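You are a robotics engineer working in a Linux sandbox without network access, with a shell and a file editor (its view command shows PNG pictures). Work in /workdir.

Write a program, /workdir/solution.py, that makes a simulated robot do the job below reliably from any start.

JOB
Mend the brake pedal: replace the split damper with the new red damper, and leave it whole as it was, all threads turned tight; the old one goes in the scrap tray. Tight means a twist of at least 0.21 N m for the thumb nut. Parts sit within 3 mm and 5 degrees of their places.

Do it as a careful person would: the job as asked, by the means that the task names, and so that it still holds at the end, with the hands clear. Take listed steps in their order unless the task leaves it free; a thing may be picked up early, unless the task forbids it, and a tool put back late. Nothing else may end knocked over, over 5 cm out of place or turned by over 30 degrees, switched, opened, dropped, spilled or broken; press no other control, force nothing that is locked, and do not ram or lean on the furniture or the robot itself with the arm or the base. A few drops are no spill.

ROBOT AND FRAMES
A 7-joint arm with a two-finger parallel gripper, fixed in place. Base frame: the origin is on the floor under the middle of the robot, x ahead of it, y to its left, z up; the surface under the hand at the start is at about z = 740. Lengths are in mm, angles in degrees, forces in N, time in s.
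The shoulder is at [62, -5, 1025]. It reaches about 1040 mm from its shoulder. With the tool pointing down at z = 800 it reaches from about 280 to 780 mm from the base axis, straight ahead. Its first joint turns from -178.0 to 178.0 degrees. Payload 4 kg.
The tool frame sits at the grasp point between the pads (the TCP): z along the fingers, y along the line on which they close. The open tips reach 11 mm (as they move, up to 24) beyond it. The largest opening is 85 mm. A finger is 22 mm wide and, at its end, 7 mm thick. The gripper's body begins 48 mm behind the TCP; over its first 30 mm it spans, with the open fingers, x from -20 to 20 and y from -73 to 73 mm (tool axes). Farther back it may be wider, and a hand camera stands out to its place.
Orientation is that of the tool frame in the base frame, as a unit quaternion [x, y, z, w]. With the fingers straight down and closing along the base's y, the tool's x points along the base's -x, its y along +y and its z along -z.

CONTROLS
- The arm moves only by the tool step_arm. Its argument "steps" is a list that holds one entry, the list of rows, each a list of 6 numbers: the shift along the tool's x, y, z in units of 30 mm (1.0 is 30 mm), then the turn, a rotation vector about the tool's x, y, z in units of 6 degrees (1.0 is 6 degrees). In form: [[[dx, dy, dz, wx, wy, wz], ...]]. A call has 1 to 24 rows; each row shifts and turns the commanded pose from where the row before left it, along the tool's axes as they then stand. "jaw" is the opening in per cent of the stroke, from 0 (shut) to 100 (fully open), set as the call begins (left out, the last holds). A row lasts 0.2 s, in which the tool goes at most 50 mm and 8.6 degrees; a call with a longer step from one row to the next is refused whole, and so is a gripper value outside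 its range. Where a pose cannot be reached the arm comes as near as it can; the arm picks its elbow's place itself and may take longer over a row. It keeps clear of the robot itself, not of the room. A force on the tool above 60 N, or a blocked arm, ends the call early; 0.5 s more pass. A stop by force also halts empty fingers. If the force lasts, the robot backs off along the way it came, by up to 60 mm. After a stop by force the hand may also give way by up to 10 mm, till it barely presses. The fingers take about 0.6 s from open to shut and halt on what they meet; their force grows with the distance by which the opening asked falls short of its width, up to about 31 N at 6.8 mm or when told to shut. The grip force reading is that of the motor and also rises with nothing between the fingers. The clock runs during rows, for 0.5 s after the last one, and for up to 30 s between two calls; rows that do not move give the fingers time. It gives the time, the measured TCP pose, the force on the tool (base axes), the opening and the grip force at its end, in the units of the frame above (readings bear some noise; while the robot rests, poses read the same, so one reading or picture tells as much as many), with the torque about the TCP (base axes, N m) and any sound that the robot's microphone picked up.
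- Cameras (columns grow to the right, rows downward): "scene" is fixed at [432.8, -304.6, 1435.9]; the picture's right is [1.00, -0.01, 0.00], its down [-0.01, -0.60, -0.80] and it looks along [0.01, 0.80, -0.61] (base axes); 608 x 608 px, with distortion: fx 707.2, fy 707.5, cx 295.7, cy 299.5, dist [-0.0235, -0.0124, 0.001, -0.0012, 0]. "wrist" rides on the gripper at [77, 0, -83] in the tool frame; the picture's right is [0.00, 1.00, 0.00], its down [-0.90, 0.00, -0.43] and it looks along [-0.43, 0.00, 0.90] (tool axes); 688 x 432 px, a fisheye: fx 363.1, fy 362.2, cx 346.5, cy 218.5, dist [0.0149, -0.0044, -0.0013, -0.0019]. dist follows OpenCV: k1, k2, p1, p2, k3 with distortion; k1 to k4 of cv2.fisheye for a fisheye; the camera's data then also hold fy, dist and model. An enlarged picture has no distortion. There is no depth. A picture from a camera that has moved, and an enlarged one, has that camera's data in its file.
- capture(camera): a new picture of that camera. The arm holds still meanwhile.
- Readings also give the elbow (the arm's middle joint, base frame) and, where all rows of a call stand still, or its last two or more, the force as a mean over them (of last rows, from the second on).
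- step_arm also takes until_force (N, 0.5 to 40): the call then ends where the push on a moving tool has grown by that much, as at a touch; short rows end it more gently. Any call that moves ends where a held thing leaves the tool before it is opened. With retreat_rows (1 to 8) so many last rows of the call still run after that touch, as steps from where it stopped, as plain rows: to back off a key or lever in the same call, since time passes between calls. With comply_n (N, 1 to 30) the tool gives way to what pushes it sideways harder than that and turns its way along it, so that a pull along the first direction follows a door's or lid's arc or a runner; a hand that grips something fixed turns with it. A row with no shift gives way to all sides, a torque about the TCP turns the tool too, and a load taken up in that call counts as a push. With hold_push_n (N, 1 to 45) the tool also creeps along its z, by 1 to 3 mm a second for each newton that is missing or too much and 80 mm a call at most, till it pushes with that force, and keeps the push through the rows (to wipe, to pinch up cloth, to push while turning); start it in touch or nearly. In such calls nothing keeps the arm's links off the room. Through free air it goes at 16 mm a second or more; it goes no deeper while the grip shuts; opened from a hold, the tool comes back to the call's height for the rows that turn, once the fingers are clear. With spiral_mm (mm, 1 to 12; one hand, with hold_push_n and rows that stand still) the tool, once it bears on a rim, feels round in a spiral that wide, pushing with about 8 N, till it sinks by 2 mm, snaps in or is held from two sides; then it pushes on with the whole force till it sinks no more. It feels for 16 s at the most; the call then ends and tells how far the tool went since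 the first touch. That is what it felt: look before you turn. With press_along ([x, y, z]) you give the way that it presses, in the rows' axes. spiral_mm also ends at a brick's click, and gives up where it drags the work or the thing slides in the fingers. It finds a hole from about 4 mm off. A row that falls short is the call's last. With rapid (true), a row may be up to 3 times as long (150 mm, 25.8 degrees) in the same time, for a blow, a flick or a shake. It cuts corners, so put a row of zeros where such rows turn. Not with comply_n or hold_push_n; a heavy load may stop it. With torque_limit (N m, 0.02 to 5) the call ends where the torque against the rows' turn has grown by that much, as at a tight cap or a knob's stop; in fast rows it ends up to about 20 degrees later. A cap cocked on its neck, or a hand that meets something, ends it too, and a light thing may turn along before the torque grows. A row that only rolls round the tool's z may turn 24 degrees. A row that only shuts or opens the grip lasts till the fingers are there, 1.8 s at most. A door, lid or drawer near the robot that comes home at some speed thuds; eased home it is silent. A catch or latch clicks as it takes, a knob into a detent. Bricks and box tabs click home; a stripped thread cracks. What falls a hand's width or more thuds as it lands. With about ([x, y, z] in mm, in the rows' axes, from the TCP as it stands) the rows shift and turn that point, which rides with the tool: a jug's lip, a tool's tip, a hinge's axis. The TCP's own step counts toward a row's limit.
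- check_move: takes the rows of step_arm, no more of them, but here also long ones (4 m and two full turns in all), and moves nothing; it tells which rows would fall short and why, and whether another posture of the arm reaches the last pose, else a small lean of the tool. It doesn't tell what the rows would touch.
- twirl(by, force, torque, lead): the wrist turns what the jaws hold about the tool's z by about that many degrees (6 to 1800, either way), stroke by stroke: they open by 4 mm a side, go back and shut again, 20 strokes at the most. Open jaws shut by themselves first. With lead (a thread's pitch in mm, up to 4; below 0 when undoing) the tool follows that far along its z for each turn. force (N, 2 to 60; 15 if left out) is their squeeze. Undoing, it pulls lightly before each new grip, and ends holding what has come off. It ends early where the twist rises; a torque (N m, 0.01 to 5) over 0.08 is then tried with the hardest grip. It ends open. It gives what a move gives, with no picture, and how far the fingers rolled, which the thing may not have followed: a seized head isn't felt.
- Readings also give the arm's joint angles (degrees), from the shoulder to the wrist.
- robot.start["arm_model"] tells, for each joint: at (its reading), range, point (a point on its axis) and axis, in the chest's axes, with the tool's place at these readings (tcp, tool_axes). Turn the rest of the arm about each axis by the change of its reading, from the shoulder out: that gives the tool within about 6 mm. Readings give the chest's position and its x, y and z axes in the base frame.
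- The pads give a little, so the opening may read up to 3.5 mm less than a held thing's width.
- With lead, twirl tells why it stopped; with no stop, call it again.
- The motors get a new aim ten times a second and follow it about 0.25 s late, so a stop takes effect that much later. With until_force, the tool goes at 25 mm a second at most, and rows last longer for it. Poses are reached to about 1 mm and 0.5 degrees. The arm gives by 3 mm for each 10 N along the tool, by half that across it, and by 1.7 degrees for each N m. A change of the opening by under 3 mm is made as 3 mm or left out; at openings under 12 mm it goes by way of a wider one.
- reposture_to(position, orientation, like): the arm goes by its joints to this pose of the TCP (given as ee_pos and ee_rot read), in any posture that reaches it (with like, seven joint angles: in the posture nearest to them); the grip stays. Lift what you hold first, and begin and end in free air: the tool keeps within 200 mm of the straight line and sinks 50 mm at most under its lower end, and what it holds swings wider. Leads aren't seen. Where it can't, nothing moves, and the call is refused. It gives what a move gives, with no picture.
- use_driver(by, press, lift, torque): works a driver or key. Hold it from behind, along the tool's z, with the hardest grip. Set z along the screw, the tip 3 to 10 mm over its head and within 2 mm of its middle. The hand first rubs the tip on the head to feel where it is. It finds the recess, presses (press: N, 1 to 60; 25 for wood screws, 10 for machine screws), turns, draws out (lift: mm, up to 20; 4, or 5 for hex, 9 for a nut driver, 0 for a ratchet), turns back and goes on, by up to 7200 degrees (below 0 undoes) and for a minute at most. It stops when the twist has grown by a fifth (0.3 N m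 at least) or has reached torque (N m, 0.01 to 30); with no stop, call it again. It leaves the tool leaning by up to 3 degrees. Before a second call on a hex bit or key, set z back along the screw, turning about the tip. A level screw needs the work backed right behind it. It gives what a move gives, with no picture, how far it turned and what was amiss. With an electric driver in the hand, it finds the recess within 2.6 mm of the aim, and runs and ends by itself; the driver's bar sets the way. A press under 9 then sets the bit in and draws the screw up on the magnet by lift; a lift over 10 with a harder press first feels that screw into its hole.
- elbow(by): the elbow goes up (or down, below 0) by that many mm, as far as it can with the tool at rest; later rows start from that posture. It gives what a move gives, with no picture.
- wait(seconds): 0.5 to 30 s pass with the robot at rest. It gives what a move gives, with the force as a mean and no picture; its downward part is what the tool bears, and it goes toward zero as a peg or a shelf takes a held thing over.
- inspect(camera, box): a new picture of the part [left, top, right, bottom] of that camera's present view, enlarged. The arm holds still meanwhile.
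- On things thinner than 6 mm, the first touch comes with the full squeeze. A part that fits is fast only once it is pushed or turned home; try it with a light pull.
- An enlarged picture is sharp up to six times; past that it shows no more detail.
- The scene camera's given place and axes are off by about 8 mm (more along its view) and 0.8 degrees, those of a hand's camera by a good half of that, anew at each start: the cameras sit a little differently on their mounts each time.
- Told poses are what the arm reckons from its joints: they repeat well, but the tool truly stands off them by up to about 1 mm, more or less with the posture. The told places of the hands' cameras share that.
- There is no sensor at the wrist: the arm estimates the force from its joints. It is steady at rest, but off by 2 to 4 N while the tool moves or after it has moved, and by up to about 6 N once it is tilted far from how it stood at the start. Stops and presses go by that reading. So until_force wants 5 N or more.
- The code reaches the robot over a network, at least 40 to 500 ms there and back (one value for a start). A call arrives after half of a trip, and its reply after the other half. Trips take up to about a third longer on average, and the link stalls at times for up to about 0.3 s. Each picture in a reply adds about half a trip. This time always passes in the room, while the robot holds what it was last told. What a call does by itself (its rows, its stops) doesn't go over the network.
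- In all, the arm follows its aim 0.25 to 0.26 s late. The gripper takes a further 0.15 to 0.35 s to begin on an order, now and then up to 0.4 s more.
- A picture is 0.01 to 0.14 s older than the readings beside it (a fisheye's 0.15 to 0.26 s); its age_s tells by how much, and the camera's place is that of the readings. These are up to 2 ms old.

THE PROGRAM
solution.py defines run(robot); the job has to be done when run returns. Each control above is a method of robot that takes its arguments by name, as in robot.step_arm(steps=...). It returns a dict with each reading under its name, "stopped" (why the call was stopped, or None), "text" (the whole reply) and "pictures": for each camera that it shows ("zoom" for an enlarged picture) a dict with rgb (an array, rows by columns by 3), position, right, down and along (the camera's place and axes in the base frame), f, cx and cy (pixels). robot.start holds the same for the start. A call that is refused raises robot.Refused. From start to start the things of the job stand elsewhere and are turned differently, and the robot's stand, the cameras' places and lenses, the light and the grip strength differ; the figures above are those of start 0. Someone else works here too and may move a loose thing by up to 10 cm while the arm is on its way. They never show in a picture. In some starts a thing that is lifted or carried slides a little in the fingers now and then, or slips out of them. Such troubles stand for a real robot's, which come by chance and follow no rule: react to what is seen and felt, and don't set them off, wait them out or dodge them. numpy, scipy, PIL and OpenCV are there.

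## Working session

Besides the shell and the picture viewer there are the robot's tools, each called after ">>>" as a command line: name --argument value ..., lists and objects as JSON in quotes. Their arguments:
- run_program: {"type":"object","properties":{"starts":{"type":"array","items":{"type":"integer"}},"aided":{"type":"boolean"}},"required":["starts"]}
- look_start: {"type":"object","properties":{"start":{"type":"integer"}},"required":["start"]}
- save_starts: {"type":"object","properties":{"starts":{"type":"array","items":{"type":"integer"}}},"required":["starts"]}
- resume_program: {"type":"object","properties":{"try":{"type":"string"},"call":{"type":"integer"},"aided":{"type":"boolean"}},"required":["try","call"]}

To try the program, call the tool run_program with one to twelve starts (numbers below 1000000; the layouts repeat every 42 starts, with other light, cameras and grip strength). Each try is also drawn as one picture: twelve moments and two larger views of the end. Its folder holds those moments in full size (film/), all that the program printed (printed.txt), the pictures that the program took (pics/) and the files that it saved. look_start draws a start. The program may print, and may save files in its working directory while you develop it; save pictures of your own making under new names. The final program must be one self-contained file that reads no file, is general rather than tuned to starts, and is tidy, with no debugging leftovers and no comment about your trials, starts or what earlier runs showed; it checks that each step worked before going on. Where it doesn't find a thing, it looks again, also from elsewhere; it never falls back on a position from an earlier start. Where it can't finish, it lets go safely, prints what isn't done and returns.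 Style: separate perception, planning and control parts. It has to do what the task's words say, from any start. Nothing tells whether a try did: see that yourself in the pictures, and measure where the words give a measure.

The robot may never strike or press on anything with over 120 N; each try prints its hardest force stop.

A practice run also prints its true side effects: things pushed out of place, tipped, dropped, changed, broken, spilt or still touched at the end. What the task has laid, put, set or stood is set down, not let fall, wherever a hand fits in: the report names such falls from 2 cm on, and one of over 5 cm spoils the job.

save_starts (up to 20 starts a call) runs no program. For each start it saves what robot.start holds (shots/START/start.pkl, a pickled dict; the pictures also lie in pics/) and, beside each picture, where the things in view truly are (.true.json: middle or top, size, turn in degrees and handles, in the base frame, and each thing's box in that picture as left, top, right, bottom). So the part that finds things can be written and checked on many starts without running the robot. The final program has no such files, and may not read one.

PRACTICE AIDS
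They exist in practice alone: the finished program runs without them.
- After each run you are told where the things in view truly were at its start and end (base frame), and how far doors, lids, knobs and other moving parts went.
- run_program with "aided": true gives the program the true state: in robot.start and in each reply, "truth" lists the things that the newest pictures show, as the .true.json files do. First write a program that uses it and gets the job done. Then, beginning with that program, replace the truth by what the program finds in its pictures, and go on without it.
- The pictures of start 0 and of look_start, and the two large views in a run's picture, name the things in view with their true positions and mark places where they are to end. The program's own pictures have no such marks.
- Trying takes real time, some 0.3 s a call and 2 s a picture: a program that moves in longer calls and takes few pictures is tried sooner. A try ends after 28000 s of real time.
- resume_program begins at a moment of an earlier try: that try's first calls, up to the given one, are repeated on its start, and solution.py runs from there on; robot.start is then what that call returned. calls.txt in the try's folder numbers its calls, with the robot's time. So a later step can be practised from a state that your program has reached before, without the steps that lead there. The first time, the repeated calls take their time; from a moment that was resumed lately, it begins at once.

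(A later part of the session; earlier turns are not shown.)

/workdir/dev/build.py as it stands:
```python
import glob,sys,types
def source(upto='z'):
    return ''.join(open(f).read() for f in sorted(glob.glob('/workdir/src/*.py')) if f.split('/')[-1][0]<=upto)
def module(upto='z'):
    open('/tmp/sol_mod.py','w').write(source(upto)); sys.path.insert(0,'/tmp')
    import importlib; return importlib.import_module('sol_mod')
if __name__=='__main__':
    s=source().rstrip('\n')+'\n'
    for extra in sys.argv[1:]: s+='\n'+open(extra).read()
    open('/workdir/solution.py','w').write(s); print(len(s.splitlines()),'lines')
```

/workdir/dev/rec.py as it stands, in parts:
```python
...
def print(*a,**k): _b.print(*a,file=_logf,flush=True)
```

>>> run_program --starts '[1018,1008,1029,2002,2009,2016,2023,2030,2037,2044]' --aided true

```text
start 1018: the program ran to its end; ended at 1102 s after 403 calls; force stops 0; side effects: none; picture: runs/045_start1018/film.png
truly, at the start (base frame, mm): brake pedal middle [379.0, 579.0, 820.0], turned -26.0 degrees; red damper middle [442.0, 230.0, 750.0], turned -46.0 degrees; spacer middle [476.0, 532.0, 810.0], turned -26.0 degrees; yellow damper middle [476.0, 532.0, 825.0], turned -26.0 degrees; spacer middle [476.0, 532.0, 839.0], turned -26.0 degrees; coil spring middle [476.0, 532.0, 860.0], turned -26.0 degrees; brass collar middle [476.0, 532.0, 882.0], turned -26.0 degrees; thumb nut middle [476.0, 532.0, 895.0], turned -26.0 degrees; split damper middle [476.0, 532.0, 796.0], turned -26.0 degrees; scrap tray top [321.0, 281.0, 744.0], turned 12.0 degrees; scrap tray middle [321.0, 281.0, 752.0], turned 12.0 degrees
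truly, at the end (base frame, mm): brake pedal middle [379.0, 579.0, 820.0], turned -26.0 degrees; red damper middle [477.0, 532.0, 796.0], turned -31.0 degrees; spacer middle [477.0, 532.0, 810.0], turned -28.0 degrees; yellow damper middle [476.0, 532.0, 825.0], turned -27.0 degrees; spacer middle [477.0, 532.0, 839.0], turned -43.0 degrees; coil spring middle [477.0, 532.0, 860.0], turned -28.0 degrees; brass collar middle [477.0, 532.0, 882.0], turned -69.0 degrees; thumb nut middle [476.0, 532.0, 895.0], turned -138.0 degrees; split damper middle [319.0, 284.0, 754.0], turned -17.0 degrees; scrap tray top [321.0, 281.0, 744.0], turned 12.0 degrees; scrap tray middle [321.0, 281.0, 752.0], turned 12.0 degrees
Trying again: the thumb nut slipped out of the fingers.
Trying again: the brass collar slipped out of the fingers.
Trying again: the upper spacer slipped out of the fingers.
The brake pedal is mended.

start 1008: the program ran to its end; ended at 1174 s after 460 calls; force stops 0; side effects: none; picture: runs/045_start1008/film.png
truly, at the start (base frame, mm): brake pedal middle [370.0, 596.0, 820.0], turned -48.0 degrees; red damper middle [532.0, 275.0, 750.0], turned -37.0 degrees; spacer middle [442.0, 515.0, 810.0], turned -48.0 degrees; yellow damper middle [442.0, 515.0, 825.0], turned -48.0 degrees; spacer middle [442.0, 515.0, 839.0], turned -48.0 degrees; coil spring middle [442.0, 515.0, 860.0], turned -48.0 degrees; brass collar middle [442.0, 515.0, 882.0], turned -48.0 degrees; thumb nut middle [442.0, 515.0, 895.0], turned -48.0 degrees; split damper middle [442.0, 515.0, 796.0], turned -48.0 degrees; scrap tray top [601.0, 213.0, 744.0], turned 107.0 degrees
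truly, at the end (base frame, mm): brake pedal middle [370.0, 596.0, 820.0], turned -48.0 degrees; red damper middle [442.0, 515.0, 796.0], turned 115.0 degrees; spacer middle [442.0, 515.0, 810.0], turned -48.0 degrees; yellow damper middle [442.0, 515.0, 825.0], turned -55.0 degrees; spacer middle [442.0, 514.0, 839.0], turned -173.0 degrees; coil spring middle [442.0, 515.0, 860.0], turned -51.0 degrees; brass collar middle [442.0, 515.0, 882.0], turned -48.0 degrees; thumb nut middle [442.0, 515.0, 895.0], turned -80.0 degrees; split damper middle [603.0, 216.0, 754.0], turned -128.0 degrees; scrap tray top [604.0, 214.0, 744.0], turned 106.0 degrees
Trying again: the brass collar slipped out of the fingers.
Trying again: the fingers did not close on the yellow damper.
Trying again: the upper spacer slipped out of the fingers.
Trying again: the coil spring slipped out of the fingers.
The brake pedal is mended.

start 1029: the program ran to its end; ended at 1173 s after 438 calls; force stops 0; side effects: none; picture: runs/045_start1029/film.png
truly, at the start (base frame, mm): brake pedal middle [240.0, 639.0, 820.0], turned -72.0 degrees; red damper middle [339.0, 218.0, 750.0], turned -58.0 degrees; spacer middle [273.0, 536.0, 810.0], turned -72.0 degrees; yellow damper middle [273.0, 536.0, 825.0], turned -72.0 degrees; spacer middle [273.0, 536.0, 839.0], turned -72.0 degrees; coil spring middle [273.0, 536.0, 860.0], turned -72.0 degrees; brass collar middle [273.0, 536.0, 882.0], turned -72.0 degrees; thumb nut middle [273.0, 536.0, 895.0], turned -72.0 degrees; split damper middle [273.0, 536.0, 796.0], turned -72.0 degrees; scrap tray top [418.0, 333.0, 744.0], turned 112.0 degrees; scrap tray middle [418.0, 333.0, 752.0], turned 112.0 degrees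; leaflet middle [606.0, 618.0, 873.0], turned -49.0 degrees
truly, at the end (base frame, mm): brake pedal middle [240.0, 638.0, 820.0], turned -72.0 degrees; red damper middle [275.0, 536.0, 796.0], turned -84.0 degrees; spacer middle [275.0, 536.0, 810.0], turned -86.0 degrees; yellow damper middle [274.0, 536.0, 825.0], turned -148.0 degrees; spacer middle [274.0, 536.0, 839.0], turned -73.0 degrees; coil spring middle [274.0, 536.0, 860.0], turned -76.0 degrees; brass collar middle [275.0, 536.0, 882.0], turned -72.0 degrees; thumb nut middle [274.0, 536.0, 895.0], turned -94.0 degrees; split damper middle [416.0, 324.0, 754.0], turned -82.0 degrees; scrap tray top [418.0, 333.0, 744.0], turned 112.0 degrees; scrap tray middle [418.0, 333.0, 752.0], turned 112.0 degrees
Trying again: the yellow damper slipped out of the fingers.
Trying again: the lower spacer slipped out of the fingers.
Trying again: the red damper slipped out of the fingers.
Trying again: the yellow damper slipped out of the fingers.
Trying again: the fingers did not close on the coil spring.
The brake pedal is mended.

start 2002: the program ran to its end; ended at 1154 s after 404 calls; force stops 0; side effects: none; picture: runs/045_start2002/film.png
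truly, at the start (base frame, mm): brake pedal middle [158.0, 656.0, 820.0], turned -30.0 degrees; red damper middle [455.0, 350.0, 750.0], turned -31.0 degrees; spacer middle [252.0, 603.0, 810.0], turned -30.0 degrees; yellow damper middle [252.0, 603.0, 825.0], turned -30.0 degrees; spacer middle [252.0, 603.0, 839.0], turned -30.0 degrees; coil spring middle [252.0, 603.0, 860.0], turned -30.0 degrees; brass collar middle [252.0, 603.0, 882.0], turned -30.0 degrees; thumb nut middle [252.0, 603.0, 895.0], turned -30.0 degrees; split damper middle [252.0, 603.0, 796.0], turned -30.0 degrees; scrap tray top [351.0, 209.0, 744.0], turned -126.0 degrees
truly, at the end (base frame, mm): brake pedal middle [158.0, 656.0, 820.0], turned -29.0 degrees; red damper middle [253.0, 603.0, 796.0], turned -4.0 degrees; spacer middle [253.0, 604.0, 810.0], turned -30.0 degrees; yellow damper middle [252.0, 603.0, 825.0], turned -30.0 degrees; spacer middle [252.0, 604.0, 839.0], turned 22.0 degrees; coil spring middle [252.0, 604.0, 860.0], turned -29.0 degrees; brass collar middle [252.0, 604.0, 882.0], turned -29.0 degrees; thumb nut middle [252.0, 603.0, 895.0], turned -42.0 degrees; split damper middle [349.0, 211.0, 754.0], turned -46.0 degrees; scrap tray top [351.0, 209.0, 744.0], turned -126.0 degrees; scrap tray middle [351.0, 209.0, 752.0], turned -126.0 degrees
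Trying again: the split damper slipped out of the fingers.
Trying again: the upper spacer slipped out of the fingers.
The brake pedal is mended.

start 2009: the program ran to its end; ended at 1226 s after 485 calls; force stops 0; side effects: none; picture: runs/045_start2009/film.png
truly, at the start (base frame, mm): brake pedal middle [210.0, 628.0, 820.0], turned -9.0 degrees; red damper middle [412.0, 342.0, 750.0], turned -50.0 degrees; spacer middle [317.0, 611.0, 810.0], turned -9.0 degrees; yellow damper middle [317.0, 611.0, 825.0], turned -9.0 degrees; spacer middle [317.0, 611.0, 839.0], turned -9.0 degrees; coil spring middle [317.0, 611.0, 860.0], turned -9.0 degrees; brass collar middle [317.0, 611.0, 882.0], turned -9.0 degrees; thumb nut middle [317.0, 611.0, 895.0], turned -9.0 degrees; split damper middle [317.0, 611.0, 796.0], turned -9.0 degrees; scrap tray top [479.0, 216.0, 744.0], turned 104.0 degrees; scrap tray middle [479.0, 216.0, 752.0], turned 104.0 degrees
truly, at the end (base frame, mm): brake pedal middle [210.0, 628.0, 820.0], turned -9.0 degrees; red damper middle [318.0, 611.0, 796.0], turned -25.0 degrees; spacer middle [317.0, 612.0, 810.0], turned -13.0 degrees; yellow damper middle [318.0, 612.0, 825.0], turned -15.0 degrees; spacer middle [318.0, 612.0, 839.0], turned -18.0 degrees; coil spring middle [317.0, 612.0, 860.0], turned -179.0 degrees; brass collar middle [318.0, 612.0, 882.0], turned -13.0 degrees; thumb nut middle [317.0, 611.0, 895.0], turned -28.0 degrees; split damper middle [478.0, 218.0, 754.0], turned -33.0 degrees; scrap tray top [479.0, 216.0, 744.0], turned 104.0 degrees
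Trying again: the upper spacer slipped out of the fingers.
Trying again: the fingers did not close on the lower spacer.
Trying again: the upper spacer did not go down the rod.
Trying again: the coil spring slipped out of the fingers.
The brake pedal is mended.

start 2016: the program ran to its end; ended at 1163 s after 454 calls; force stops 0; side effects: none; picture: runs/045_start2016/film.png
truly, at the start (base frame, mm): brake pedal middle [370.0, 596.0, 820.0], turned -48.0 degrees; red damper middle [532.0, 275.0, 750.0], turned -37.0 degrees; spacer middle [442.0, 515.0, 810.0], turned -48.0 degrees; yellow damper middle [442.0, 515.0, 825.0], turned -48.0 degrees; spacer middle [442.0, 515.0, 839.0], turned -48.0 degrees; coil spring middle [442.0, 515.0, 860.0], turned -48.0 degrees; brass collar middle [442.0, 515.0, 882.0], turned -48.0 degrees; thumb nut middle [442.0, 515.0, 895.0], turned -48.0 degrees; split damper middle [442.0, 515.0, 796.0], turned -48.0 degrees; scrap tray top [601.0, 213.0, 744.0], turned 107.0 degrees
truly, at the end (base frame, mm): brake pedal middle [370.0, 596.0, 820.0], turned -48.0 degrees; red damper middle [442.0, 515.0, 796.0], turned 115.0 degrees; spacer middle [442.0, 516.0, 810.0], turned -84.0 degrees; yellow damper middle [442.0, 516.0, 825.0], turned -48.0 degrees; spacer middle [442.0, 515.0, 839.0], turned -48.0 degrees; coil spring middle [442.0, 516.0, 860.0], turned -49.0 degrees; brass collar middle [442.0, 515.0, 882.0], turned -53.0 degrees; thumb nut middle [442.0, 515.0, 895.0], turned -72.0 degrees; split damper middle [604.0, 215.0, 754.0], turned -124.0 degrees; scrap tray top [604.0, 214.0, 744.0], turned 106.0 degrees; scrap tray middle [604.0, 214.0, 752.0], turned 106.0 degrees
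Trying again: the yellow damper slipped out of the fingers.
Trying again: the lower spacer slipped out of the fingers.
Trying again: the split damper slipped out of the fingers.
The brake pedal is mended.

start 2023: the program ran to its end; ended at 1296 s after 516 calls; force stops 0; side effects: none; picture: runs/045_start2023/film.png
truly, at the start (base frame, mm): brake pedal middle [186.0, 585.0, 820.0], turned -43.0 degrees; red damper middle [364.0, 317.0, 750.0], turned -45.0 degrees; spacer middle [266.0, 512.0, 810.0], turned -43.0 degrees; yellow damper middle [266.0, 512.0, 825.0], turned -43.0 degrees; spacer middle [266.0, 512.0, 839.0], turned -43.0 degrees; coil spring middle [266.0, 512.0, 860.0], turned -43.0 degrees; brass collar middle [266.0, 512.0, 882.0], turned -43.0 degrees; thumb nut middle [266.0, 512.0, 895.0], turned -43.0 degrees; split damper middle [266.0, 512.0, 796.0], turned -43.0 degrees; scrap tray top [509.0, 383.0, 744.0], turned 93.0 degrees
truly, at the end (base frame, mm): 
Trying again: the lower spacer slipped out of the fingers.
Trying again: the split damper slipped out of the fingers.
Trying again: the arm was held up on its way.
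Trying again: the red damper slipped out of the fingers.
The brake pedal is mended.

start 2030: the program ran to its end; ended at 1267 s after 409 calls; force stops 0; side effects: none; picture: runs/045_start2030/film.png
truly, at the start (base frame, mm): brake pedal middle [226.0, 565.0, 820.0], turned -24.0 degrees; red damper middle [446.0, 337.0, 750.0], turned -39.0 degrees; spacer middle [325.0, 522.0, 810.0], turned -24.0 degrees; yellow damper middle [325.0, 522.0, 825.0], turned -24.0 degrees; spacer middle [325.0, 522.0, 839.0], turned -24.0 degrees; coil spring middle [325.0, 522.0, 860.0], turned -24.0 degrees; brass collar middle [325.0, 522.0, 882.0], turned -24.0 degrees; thumb nut middle [325.0, 522.0, 895.0], turned -24.0 degrees; split damper middle [325.0, 522.0, 796.0], turned -24.0 degrees; scrap tray top [566.0, 226.0, 744.0], turned -45.0 degrees
truly, at the end (base frame, mm): brake pedal middle [226.0, 564.0, 820.0], turned -24.0 degrees; red damper middle [325.0, 520.0, 796.0], turned -21.0 degrees; spacer middle [325.0, 521.0, 810.0], turned -19.0 degrees; yellow damper middle [325.0, 521.0, 825.0], turned -22.0 degrees; spacer middle [325.0, 521.0, 839.0], turned -94.0 degrees; coil spring middle [325.0, 521.0, 860.0], turned -24.0 degrees; brass collar middle [325.0, 520.0, 882.0], turned -23.0 degrees; thumb nut middle [325.0, 520.0, 895.0], turned -38.0 degrees; split damper middle [566.0, 229.0, 754.0], turned -72.0 degrees; scrap tray top [566.0, 227.0, 744.0], turned -45.0 degrees; leaflet middle [630.0, 556.0, 873.0], turned -36.0 degrees
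Trying again: the upper spacer slipped out of the fingers.
Trying again: the lower spacer slipped out of the fingers.
The brake pedal is mended.

start 2037: the program ran to its end; ended at 1355 s after 474 calls; force stops 0; side effects: none; picture: runs/045_start2037/film.png
truly, at the start (base frame, mm): brake pedal middle [240.0, 639.0, 820.0], turned -72.0 degrees; red damper middle [339.0, 218.0, 750.0], turned -58.0 degrees; spacer middle [273.0, 536.0, 810.0], turned -72.0 degrees; yellow damper middle [273.0, 536.0, 825.0], turned -72.0 degrees; spacer middle [273.0, 536.0, 839.0], turned -72.0 degrees; coil spring middle [273.0, 536.0, 860.0], turned -72.0 degrees; brass collar middle [273.0, 536.0, 882.0], turned -72.0 degrees; thumb nut middle [273.0, 536.0, 895.0], turned -72.0 degrees; split damper middle [273.0, 536.0, 796.0], turned -72.0 degrees; scrap tray top [418.0, 333.0, 744.0], turned 112.0 degrees; scrap tray middle [418.0, 333.0, 752.0], turned 112.0 degrees
truly, at the end (base frame, mm): brake pedal middle [240.0, 638.0, 820.0], turned -72.0 degrees; red damper middle [274.0, 536.0, 796.0], turned -52.0 degrees; spacer middle [274.0, 536.0, 810.0], turned -71.0 degrees; yellow damper middle [274.0, 536.0, 825.0], turned 10.0 degrees; spacer middle [274.0, 536.0, 839.0], turned -88.0 degrees; coil spring middle [274.0, 536.0, 860.0], turned -37.0 degrees; brass collar middle [274.0, 536.0, 882.0], turned 28.0 degrees; thumb nut middle [274.0, 536.0, 895.0], turned -99.0 degrees; split damper middle [417.0, 323.0, 754.0], turned -82.0 degrees; scrap tray top [418.0, 333.0, 744.0], turned 112.0 degrees; scrap tray middle [418.0, 333.0, 752.0], turned 112.0 degrees
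Trying again: the brass collar slipped out of the fingers.
Trying again: the brass collar slipped out of the fingers.
Trying again: the arm was held up on its way.
Trying again: the coil spring slipped out of the fingers.
Trying again: the yellow damper slipped out of the fingers.
Trying again: the lower spacer slipped out of the fingers.
Trying again: the upper spacer slipped out of the fingers.
Trying again: the upper spacer slipped out of the fingers.
The brake pedal is mended.

start 2044: the program ran to its end; ended at 1106 s after 379 calls; force stops 0; side effects: none; picture: runs/045_start2044/film.png
truly, at the start (base frame, mm): brake pedal middle [158.0, 656.0, 820.0], turned -30.0 degrees; red damper middle [455.0, 350.0, 750.0], turned -31.0 degrees; spacer middle [252.0, 603.0, 810.0], turned -30.0 degrees; yellow damper middle [252.0, 603.0, 825.0], turned -30.0 degrees; spacer middle [252.0, 603.0, 839.0], turned -30.0 degrees; coil spring middle [252.0, 603.0, 860.0], turned -30.0 degrees; brass collar middle [252.0, 603.0, 882.0], turned -30.0 degrees; thumb nut middle [252.0, 603.0, 895.0], turned -30.0 degrees; split damper middle [252.0, 603.0, 796.0], turned -30.0 degrees; scrap tray top [351.0, 209.0, 744.0], turned -126.0 degrees
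truly, at the end (base frame, mm): brake pedal middle [158.0, 656.0, 820.0], turned -30.0 degrees; red damper middle [253.0, 603.0, 796.0], turned -1.0 degrees; spacer middle [252.0, 604.0, 810.0], turned -36.0 degrees; yellow damper middle [252.0, 603.0, 825.0], turned -29.0 degrees; spacer middle [252.0, 604.0, 839.0], turned -30.0 degrees; coil spring middle [252.0, 604.0, 860.0], turned -29.0 degrees; brass collar middle [253.0, 603.0, 882.0], turned -29.0 degrees; thumb nut middle [252.0, 603.0, 895.0], turned -44.0 degrees; split damper middle [350.0, 210.0, 754.0], turned -46.0 degrees; scrap tray top [351.0, 209.0, 744.0], turned -125.0 degrees; scrap tray middle [351.0, 209.0, 752.0], turned -125.0 degrees; leaflet middle [488.0, 657.0, 873.0], turned -46.0 degrees
Trying again: the brass collar slipped out of the fingers.
Trying again: the upper spacer slipped out of the fingers.
Trying again: the lower spacer slipped out of the fingers.
The brake pedal is mended.
```

```bash
cd /workdir; for r in 045_start2023 045_start2037; do echo == $r; grep -B7 "held up" runs/$r/log.txt | cut -c1-260; done; echo == 2009; grep -B16 "did not go down" runs/045_start2009/log.txt | grep -v ROUTE | cut -c1-150
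```

```text
== 045_start2023
194 > set_down P[509.0, 374.2, 771.8] sw50 t40 t=556
   ROUTE (P[334.6, 483.3, 950.0] sw62 t40, P[509.0, 374.2, 825.0] sw50 t40, P[509.0, 374.2, 791.8] sw50 t40)
INJECTED DROP split damper [335.3 482.9 950.3]
Trying again: the split damper slipped out of the fingers.
198> scrap_old_damper  t=561
198 > locate_tray  t=561
200    reposture P[348.9, 351.3, 1082.2] sw83 t25 -> None | pos [348.6, 351.7, 1082.2] w 84.4 gf 0.0 F [1, -1, -1] q [32, 19, -3, 82, -24, 82, 98]
Trying again: the arm was held up on its way.
== 045_start2037
95   is_bare [184.18, 460.41, 740.0] -> True 
95 > set_down P[190.6, 454.5, 766.9] sw70 t40 t=402
   ROUTE (P[190.6, 454.5, 825.0] sw70 t40, P[190.6, 454.5, 786.9] sw70 t40)
Trying again: the brass collar slipped out of the fingers.
99> review  t=409
99 > locate_tray  t=409
102    reposture P[414.1, 271.4, 1082.2] sw83 t25 -> None | pos [414.4, 271.9, 1081.8] w 85.2 gf 0.1 F [1, -2, 1] q [17, 19, -5, 82, -23, 82, 99]
Trying again: the arm was held up on its way.
== 2009
281 > thread  t=698
281  > sight_rod  t=698
283    travel P[346.8, 573.5, 950.0] sw68 t40, None -> None | pos [346.8, 573.4, 950.3] w 31.2 gf 42.2 F [-4, 0, 0] q [45, 45, 0, 70, -44, 66, 101]
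285    find_rod_tip  -> [317.87, 611.35, 901.0] 
285    find_held  -> (upper spacer[342.0, 579.8, 928.7], 0.72) 
285    trim_mount upper spacer[342.0, 579.8, 928.7] -> None 
285   check_hold  -> True 
286   travel P[322.7, 605.0, 950.0] sw65 t40 -> None | pos [322.9, 604.6, 950.7] w 31.2 gf 41.9 F [-2, -3, 0] q [49, 46, -1, 69, -44, 64, 98]
288   feel_to 917.07, 7.00, 1.50 -> False | pos [323.2, 604.5, 916.9] w 30.8 gf 41.5 F [-4, -1, 0] q [49, 48, 0, 70, -46, 61, 102]
289    feel_to 876.07, 8.00, 5.00 -> True | pos [322.6, 604.6, 913.8] w 30.8 gf 41.5 F [-2, -2, 0] q [49, 48, 0, 71, -46, 61, 102]
290    feel_to 857.07, 6.00, 1.50 -> True | pos [322.8, 604.6, 914.0] w 30.8 gf 42.7 F [-2, -1, 1] q [49, 48, -1, 71, -46, 61, 102]
291    feel_to 857.07, 9.00, 1.50 -> True | pos [322.8, 604.5, 913.9] w 30.8 gf 41.9 F [-2, -1, 0] q [49, 48, -1, 71, -46, 61, 102]
291   lower_to 861.07 -> 52.83 | pos [322.8, 604.5, 913.9] w 30.8 gf 41.9 F [-2, -1, 0] q [49, 48, -1, 71, -46, 61, 102]
292   feel_to 950.00, 9.00, 5.00 -> False | pos [323.3, 605.2, 950.6] w 30.8 gf 41.9 F [-4, 0, 0] q [49, 46, 0, 68, -44, 64, 98]
Trying again: the upper spacer did not go down the rod.
```

View /workdir/runs/045_start2023/film.png

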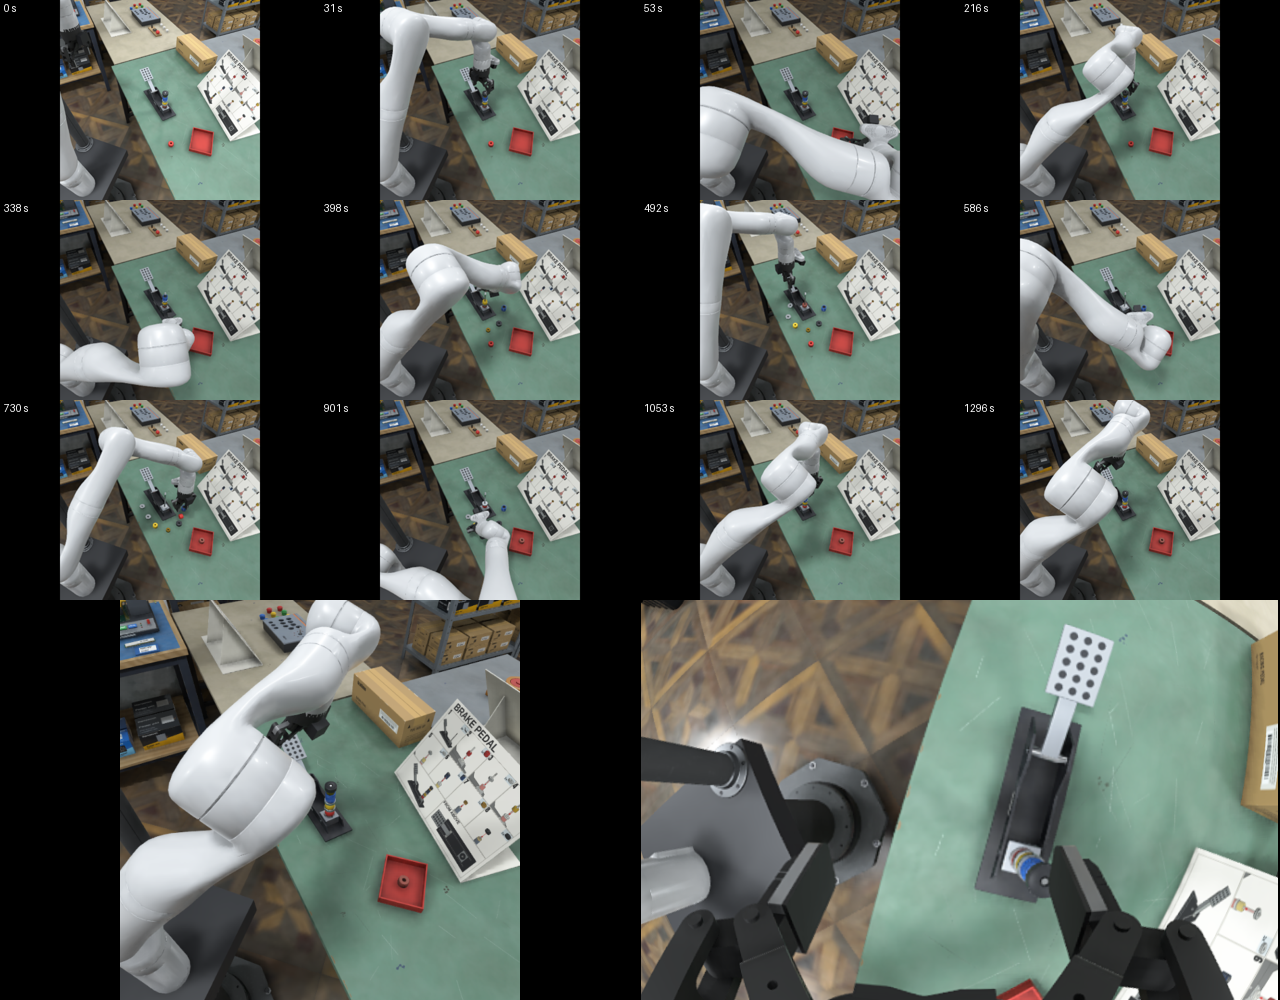

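```bash
cd /workdir && python - <<'EOF'
import json,numpy as np
for d,a,b in (('045_start2023',194,201),('045_start2037',95,103)):
    R=[json.loads(l) for l in open('runs/%s/rec.jsonl'%d)]
    print(d)
    for r in R[a:b]:
        if 'ee_pos' in r: print(r['n'],r['call'],{k:(round(v) if isinstance(v,float) else v) for k,v in r['kw'].items() if k in('steps','jaw','until_force')},np.round(r['ee_pos']).tolist(),round(r['gripper_width'],1),np.round(r['ft_force']).tolist(),np.round(r['joint angles']).astype(int).tolist(),(r['stopped'] or '')[:110])
EOF
python dev/margins.py 045 | cut -c1-200; grep -h "find_pedal" runs/045_*/log.txt | awk '{print $NF}' | tr -d ')' | tr '\n' ' '
```

```text
045_start2023
194 step_arm {'steps': 4} [319.0, 489.0, 950.0] 27.6 [-2.0, -0.0, -1.0] [25, 36, -26, 94, 147, -47, -84] 
195 step_arm {'steps': 3, 'jaw': 44} [335.0, 483.0, 950.0] 37.2 [-2.0, -0.0, -1.0] [23, 36, -27, 94, 148, -46, -85] 
196 step_arm {'steps': 1, 'jaw': 40} [335.0, 483.0, 950.0] 34.5 [-2.0, -0.0, -1.0] [23, 36, -27, 94, 148, -46, -85] 
197 step_arm {'steps': 1} [335.0, 483.0, 950.0] 34.5 [-2.0, 0.0, -1.0] [23, 36, -27, 94, 148, -46, -85] 
198 step_arm {'steps': 24, 'jaw': 100} [384.0, 444.0, 969.0] 84.4 [0.0, 0.0, -0.0] [36, 66, -28, 26, 175, -118, -52] 
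199 reposture_to {} [349.0, 352.0, 1082.0] 84.4 [1.0, -1.0, -1.0] [32, 19, -3, 82, -24, 82, 98] 
200 step_arm {'steps': 11, 'jaw': 100} [543.0, 232.0, 1049.0] 84.4 [-1.0, 1.0, -2.0] [6, 33, 3, 75, -42, 83, 109] 
045_start2037
95 step_arm {'steps': 14} [261.0, 394.0, 912.0] 0.0 [2.0, -2.0, 1.0] [12, 38, -38, 105, 157, -49, -70] stopped in row 5: the held thing left the tool; the commanded pose is now the measured one
96 step_arm {'steps': 1, 'jaw': 36} [261.0, 394.0, 912.0] 30.9 [2.0, -2.0, 1.0] [11, 38, -38, 105, 157, -49, -70] 
97 step_arm {'steps': 1} [261.0, 394.0, 912.0] 30.9 [2.0, -2.0, 1.0] [11, 38, -38, 105, 157, -49, -70] 
98 step_arm {'steps': 4} [261.0, 394.0, 950.0] 30.9 [2.0, -2.0, 1.0] [11, 34, -38, 102, 156, -55, -72] 
99 step_arm {'steps': 24, 'jaw': 100} [335.0, 342.0, 982.0] 85.2 [0.0, 1.0, -0.0] [61, 52, 19, 52, 175, -117, 16] 
100 step_arm {'steps': 24, 'jaw': 100} [384.0, 291.0, 1006.0] 85.2 [-1.0, -1.0, 1.0] [112, 45, 78, 97, 175, -64, 100] 
101 reposture_to {} [414.0, 272.0, 1082.0] 85.2 [1.0, -2.0, 1.0] [17, 19, -5, 82, -23, 82, 99] 
102 step_arm {'steps': 10, 'jaw': 100} [278.0, 375.0, 951.0] 85.2 [2.0, -2.0, 1.0] [20, 27, -17, 108, -40, 56, 120] 
locate red damper 23 med 0.79 0.75(045/2016:231) 0.75(045/2016:39) 0.77(045/1008:39) 0.77(045/2009:186) 0.77(045/2009:39)
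locate thumb nut 22 med 0.65 0.60(045/1018:359) 0.60(045/1018:86) 0.61(045/2016:409) 0.61(045/2016:62) 0.61(045/2023:206)
locate brass collar 23 med 0.76 0.73(045/2016:82) 0.73(045/2023:208) 0.74(045/2009:417) 0.74(045/2009:82) 0.74(045/2016:385)
locate coil spring 24 med 0.71 0.67(045/2016:104) 0.68(045/2016:361) 0.69(045/1018:310) 0.70(045/1008:119) 0.70(045/1018:126)
locate spacer 55 med 0.82 0.38(045/2037:196) 0.75(045/2009:305) 0.76(045/2009:121) 0.76(045/2009:162) 0.76(045/2009:212)
locate yellow damper 19 med 0.82 0.81(045/2016:310) 0.81(045/2016:312) 0.81(045/2044:141) 0.82(045/1008:159) 0.82(045/1008:261)
locate split damper 23 med 0.60 0.54(045/2037:474) 0.56(045/1029:202) 0.56(045/2023:264) 0.57(045/2016:229) 0.57(045/2023:516)
held red damper 20 med 0.82 0.77(045/2009:201) 0.78(045/1008:221) 0.78(045/1008:225) 0.78(045/2016:252) 0.79(045/2016:248)
held spacer 21 med 0.72 0.62(045/1008:336) 0.66(045/2016:275) 0.68(045/2002:229) 0.69(045/2002:297) 0.69(045/2044:273)
held yellow damper 20 med 0.83 0.76(045/2016:323) 0.78(045/2009:259) 0.79(045/1008:288) 0.79(045/2009:263) 0.80(045/2016:327)
held coil spring 10 med 0.76 0.68(045/2016:372) 0.70(045/1008:376) 0.74(045/2009:404) 0.74(045/2023:436) 0.74(045/2044:299)
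held brass collar 10 med 0.83 0.78(045/2016:397) 0.80(045/2009:428) 0.82(045/1008:401) 0.82(045/2023:460) 0.83(045/1029:380)
held thumb nut 10 med 0.74 0.68(045/2023:483) 0.71(045/1029:404) 0.71(045/2037:440) 0.72(045/2030:367) 0.73(045/2016:421)
tray 35 med 1.00 0.98(045/1008:182) 0.98(045/1008:37) 0.98(045/2016:208) 0.98(045/2016:227) 0.98(045/2016:37)
tips None 20 of 317 [('045/1008', 2), ('045/1018', 2), ('045/1029', 2), ('045/2002', 2), ('045/2009', 2), ('045/2016', 2), ('045/2023', 2), ('045/2030', 2), ('045/2037', 2), ('045/2044', 2)]
Counter({'True': 77})
0.00 0.49 0.69 0.37 0.89 0.00 0.62 0.69 0.00 0.89 0.39 0.38 0.53 0.74 0.88 0.00 0.00 0.58 0.74 0.89 0.11 0.57 0.61 0.85 0.00 0.00 0.61 0.85 0.46 0.59 0.65 0.89 0.00 0.00 0.48 0.89 0.59 0.66 0.70 0.41 0.94 0.00 0.63 0.69 0.00 0.94 0.42 0.56 0.51 0.81 0.95 0.00 0.00 0.53 0.81 0.90 0.43 0.73 0.84 0.28 0.00 0.72 0.84 0.00 0.53 0.61 0.81 0.35 0.96 0.00 0.61 0.84 0.49 0.98 0.51 0.91 0.75 0.41 0.00 0.89 0.75 0.00 0.47 0.56 0.86 0.46 0.00 0.37 0.86 0.43 
```

```bash
cd /workdir && python dev/build.py && python dev/lint.py && cp solution.py dev/good_046_final.py && grep -c "Recorder\|INJECTED\|truth\|open(" solution.py; diff dev/good_042_final.py solution.py | grep '^>' | cut -c3-
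```

```text
1988 lines
1988 lines []
0
from itertools import cycle
    shiny: bool = False
UPPER_RINGS = (Part("lower spacer", "silver", 31.5, 9.0, shiny=True),
               Part("upper spacer", "silver", 31.5, 9.0, shiny=True),
               Part("brass collar", "yellow", 23.8, 12.0, shiny=True))
    "any": lambda red, blue, light: ramp(np.hypot(red, blue), 0.09, 0.17),
def refind_near_hand(picture, ring):
    """Like refind_ring; a shiny ring mirrors the hand there, and may show any colour."""
    part = replace(ring.part, colour="any") if ring.part.shiny else ring.part
    seen, score = refind_ring(picture, replace(ring, part=part), 6.0)
    return replace(seen, part=ring.part), score


    """The ring between the fingers, with the share of its visible outline that lies on edges."""
    ring, _ = refind_near_hand(picture, ring)
def survey_view(azimuth, radius=500.0):
    return pose_placing(CAMERA_IN_TOOL, radius * direction(azimuth) + (TABLE_Z + 450.0) * UP,
def pedal_view(pedal):
    """A view that shows the whole of a pedal so placed."""
    middle = pedal.to_room([-120.0, 0.0, 0.0])
    return survey_view(azimuth_of(middle), np.clip(level_distance(middle), 500.0, 630.0))


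    @property
    def askew(self):
        """Whether the pads meet the rims of a lying ring, which may then turn between them."""
        return 0.05 < abs(self.ring.axis[1]) < 0.99

    @property
    def least_width(self):
        return min(self.part.height, self.part.diameter) if self.askew else self.width

    may stand off its middle by the overhang. A lying ring taken with a steep tilt is held
    so that it stands once the hand has tipped by 90 degrees."""
    endwise = min(abs(ring.axis @ axes[:, 1]), 1.0)
    width = endwise * part.height + np.sqrt(1.0 - endwise ** 2) * part.diameter
    resting_tilt = tilt
    if ring.upright and tilt != 0:
    elif abs(tilt) < RING_TILT:
        behind = PAD_HALF_WIDTH - part.radius * np.tan(slope) + overhang
        resting_tilt = tilt - side * 90.0
        ways = [(heading, RING_TILT, 0.0) for heading in headings]
        headings = azimuth_of(ring.axis) + np.arange(0.0, 360.0, 10.0)
        ways = [(heading, tilt, 0.0) for heading in headings[::18] for tilt in (50.0, -40.0)]
        ways += [(heading, 0.0, side * end_on) for heading in headings[::18] for side in (-1, 1)]
    ways += [(heading, tilt, 0.0) for heading in headings for tilt in (25.0, 12.0, -15.0)]
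        direct = tilt == rod_tilt(ring.part) if ring.upright else abs(tilt) >= RING_TILT
        askew = 0.05 < abs(ring.axis @ direction(heading)) < 0.99
                + (250.0 if askew else 0.0) + 12.0 * abs(overhang) - spare)
        gently = hold.part.rubber and not hold.askew
        for opening in (hold.width - 1.7, hold.width - 2.5) if gently else (0.0,):
            if hold.least_width - 3.2 < self.opening < hold.width + 2.2 and self.grip_force > 1.5:
        for view in self.search_views(views, least_views, finds):
    @staticmethod
    def search_views(views, least_views, finds):
        """The views, and between the later ones a view aimed at the best of the finds so
        far that has not had one, since a pedal that is partly hidden scores low."""
        yield from views[:least_views]
        examined = []
        for view in views[least_views:]:
            fresh = [(pedal, score) for pedal, score in finds if pedal and all(
                level_distance(pedal.origin, origin) > 80.0 for origin in examined)]
            if fresh:
                pedal, _ = best_found(fresh)
                examined.append(pedal.origin)
                yield pedal_view(pedal)
            yield view

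        self.find_pedal([pedal_view(bench.pedal), *survey_views(self.facing)])
        if part.colour == "silver":      # only its face counts, as its flank is a mirror
            expected = Ring(replace(part, height=0.5), expected.top, UP)
        if arm.opening < arm.hold.least_width - 4.0 or (
        shift = seen.centre - expected.centre
        sits_true = (score > 0.55 and level_distance(shift) < 4.2
                     and abs(shift @ arm.axes[:, 1]) < 2.2)
        picture = self.scan_from(overhead_view(self.bench, spot, 135.0))
            with suppress(Unfinished):
                self.locate(part)
        """A loose part as it stands or lies now, from a look down on it. Every other look
        is a little aslant, in case a glint spoils the part's colour."""
        for place, offset in zip(self.leads(part), cycle((20.0, 70.0))):
            picture = self.scan_from(overhead_view(self.bench, place, offset))
        with suppress(Unfinished):      # once it is off the rod, it can wait until the end
            self.persist(self.scrap_old_damper)
        if SPLIT_DAMPER in self.bench.stack:
            raise Unfinished("the split damper has not come off the rod")
            ring, score = refind_near_hand(picture, ring)
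```

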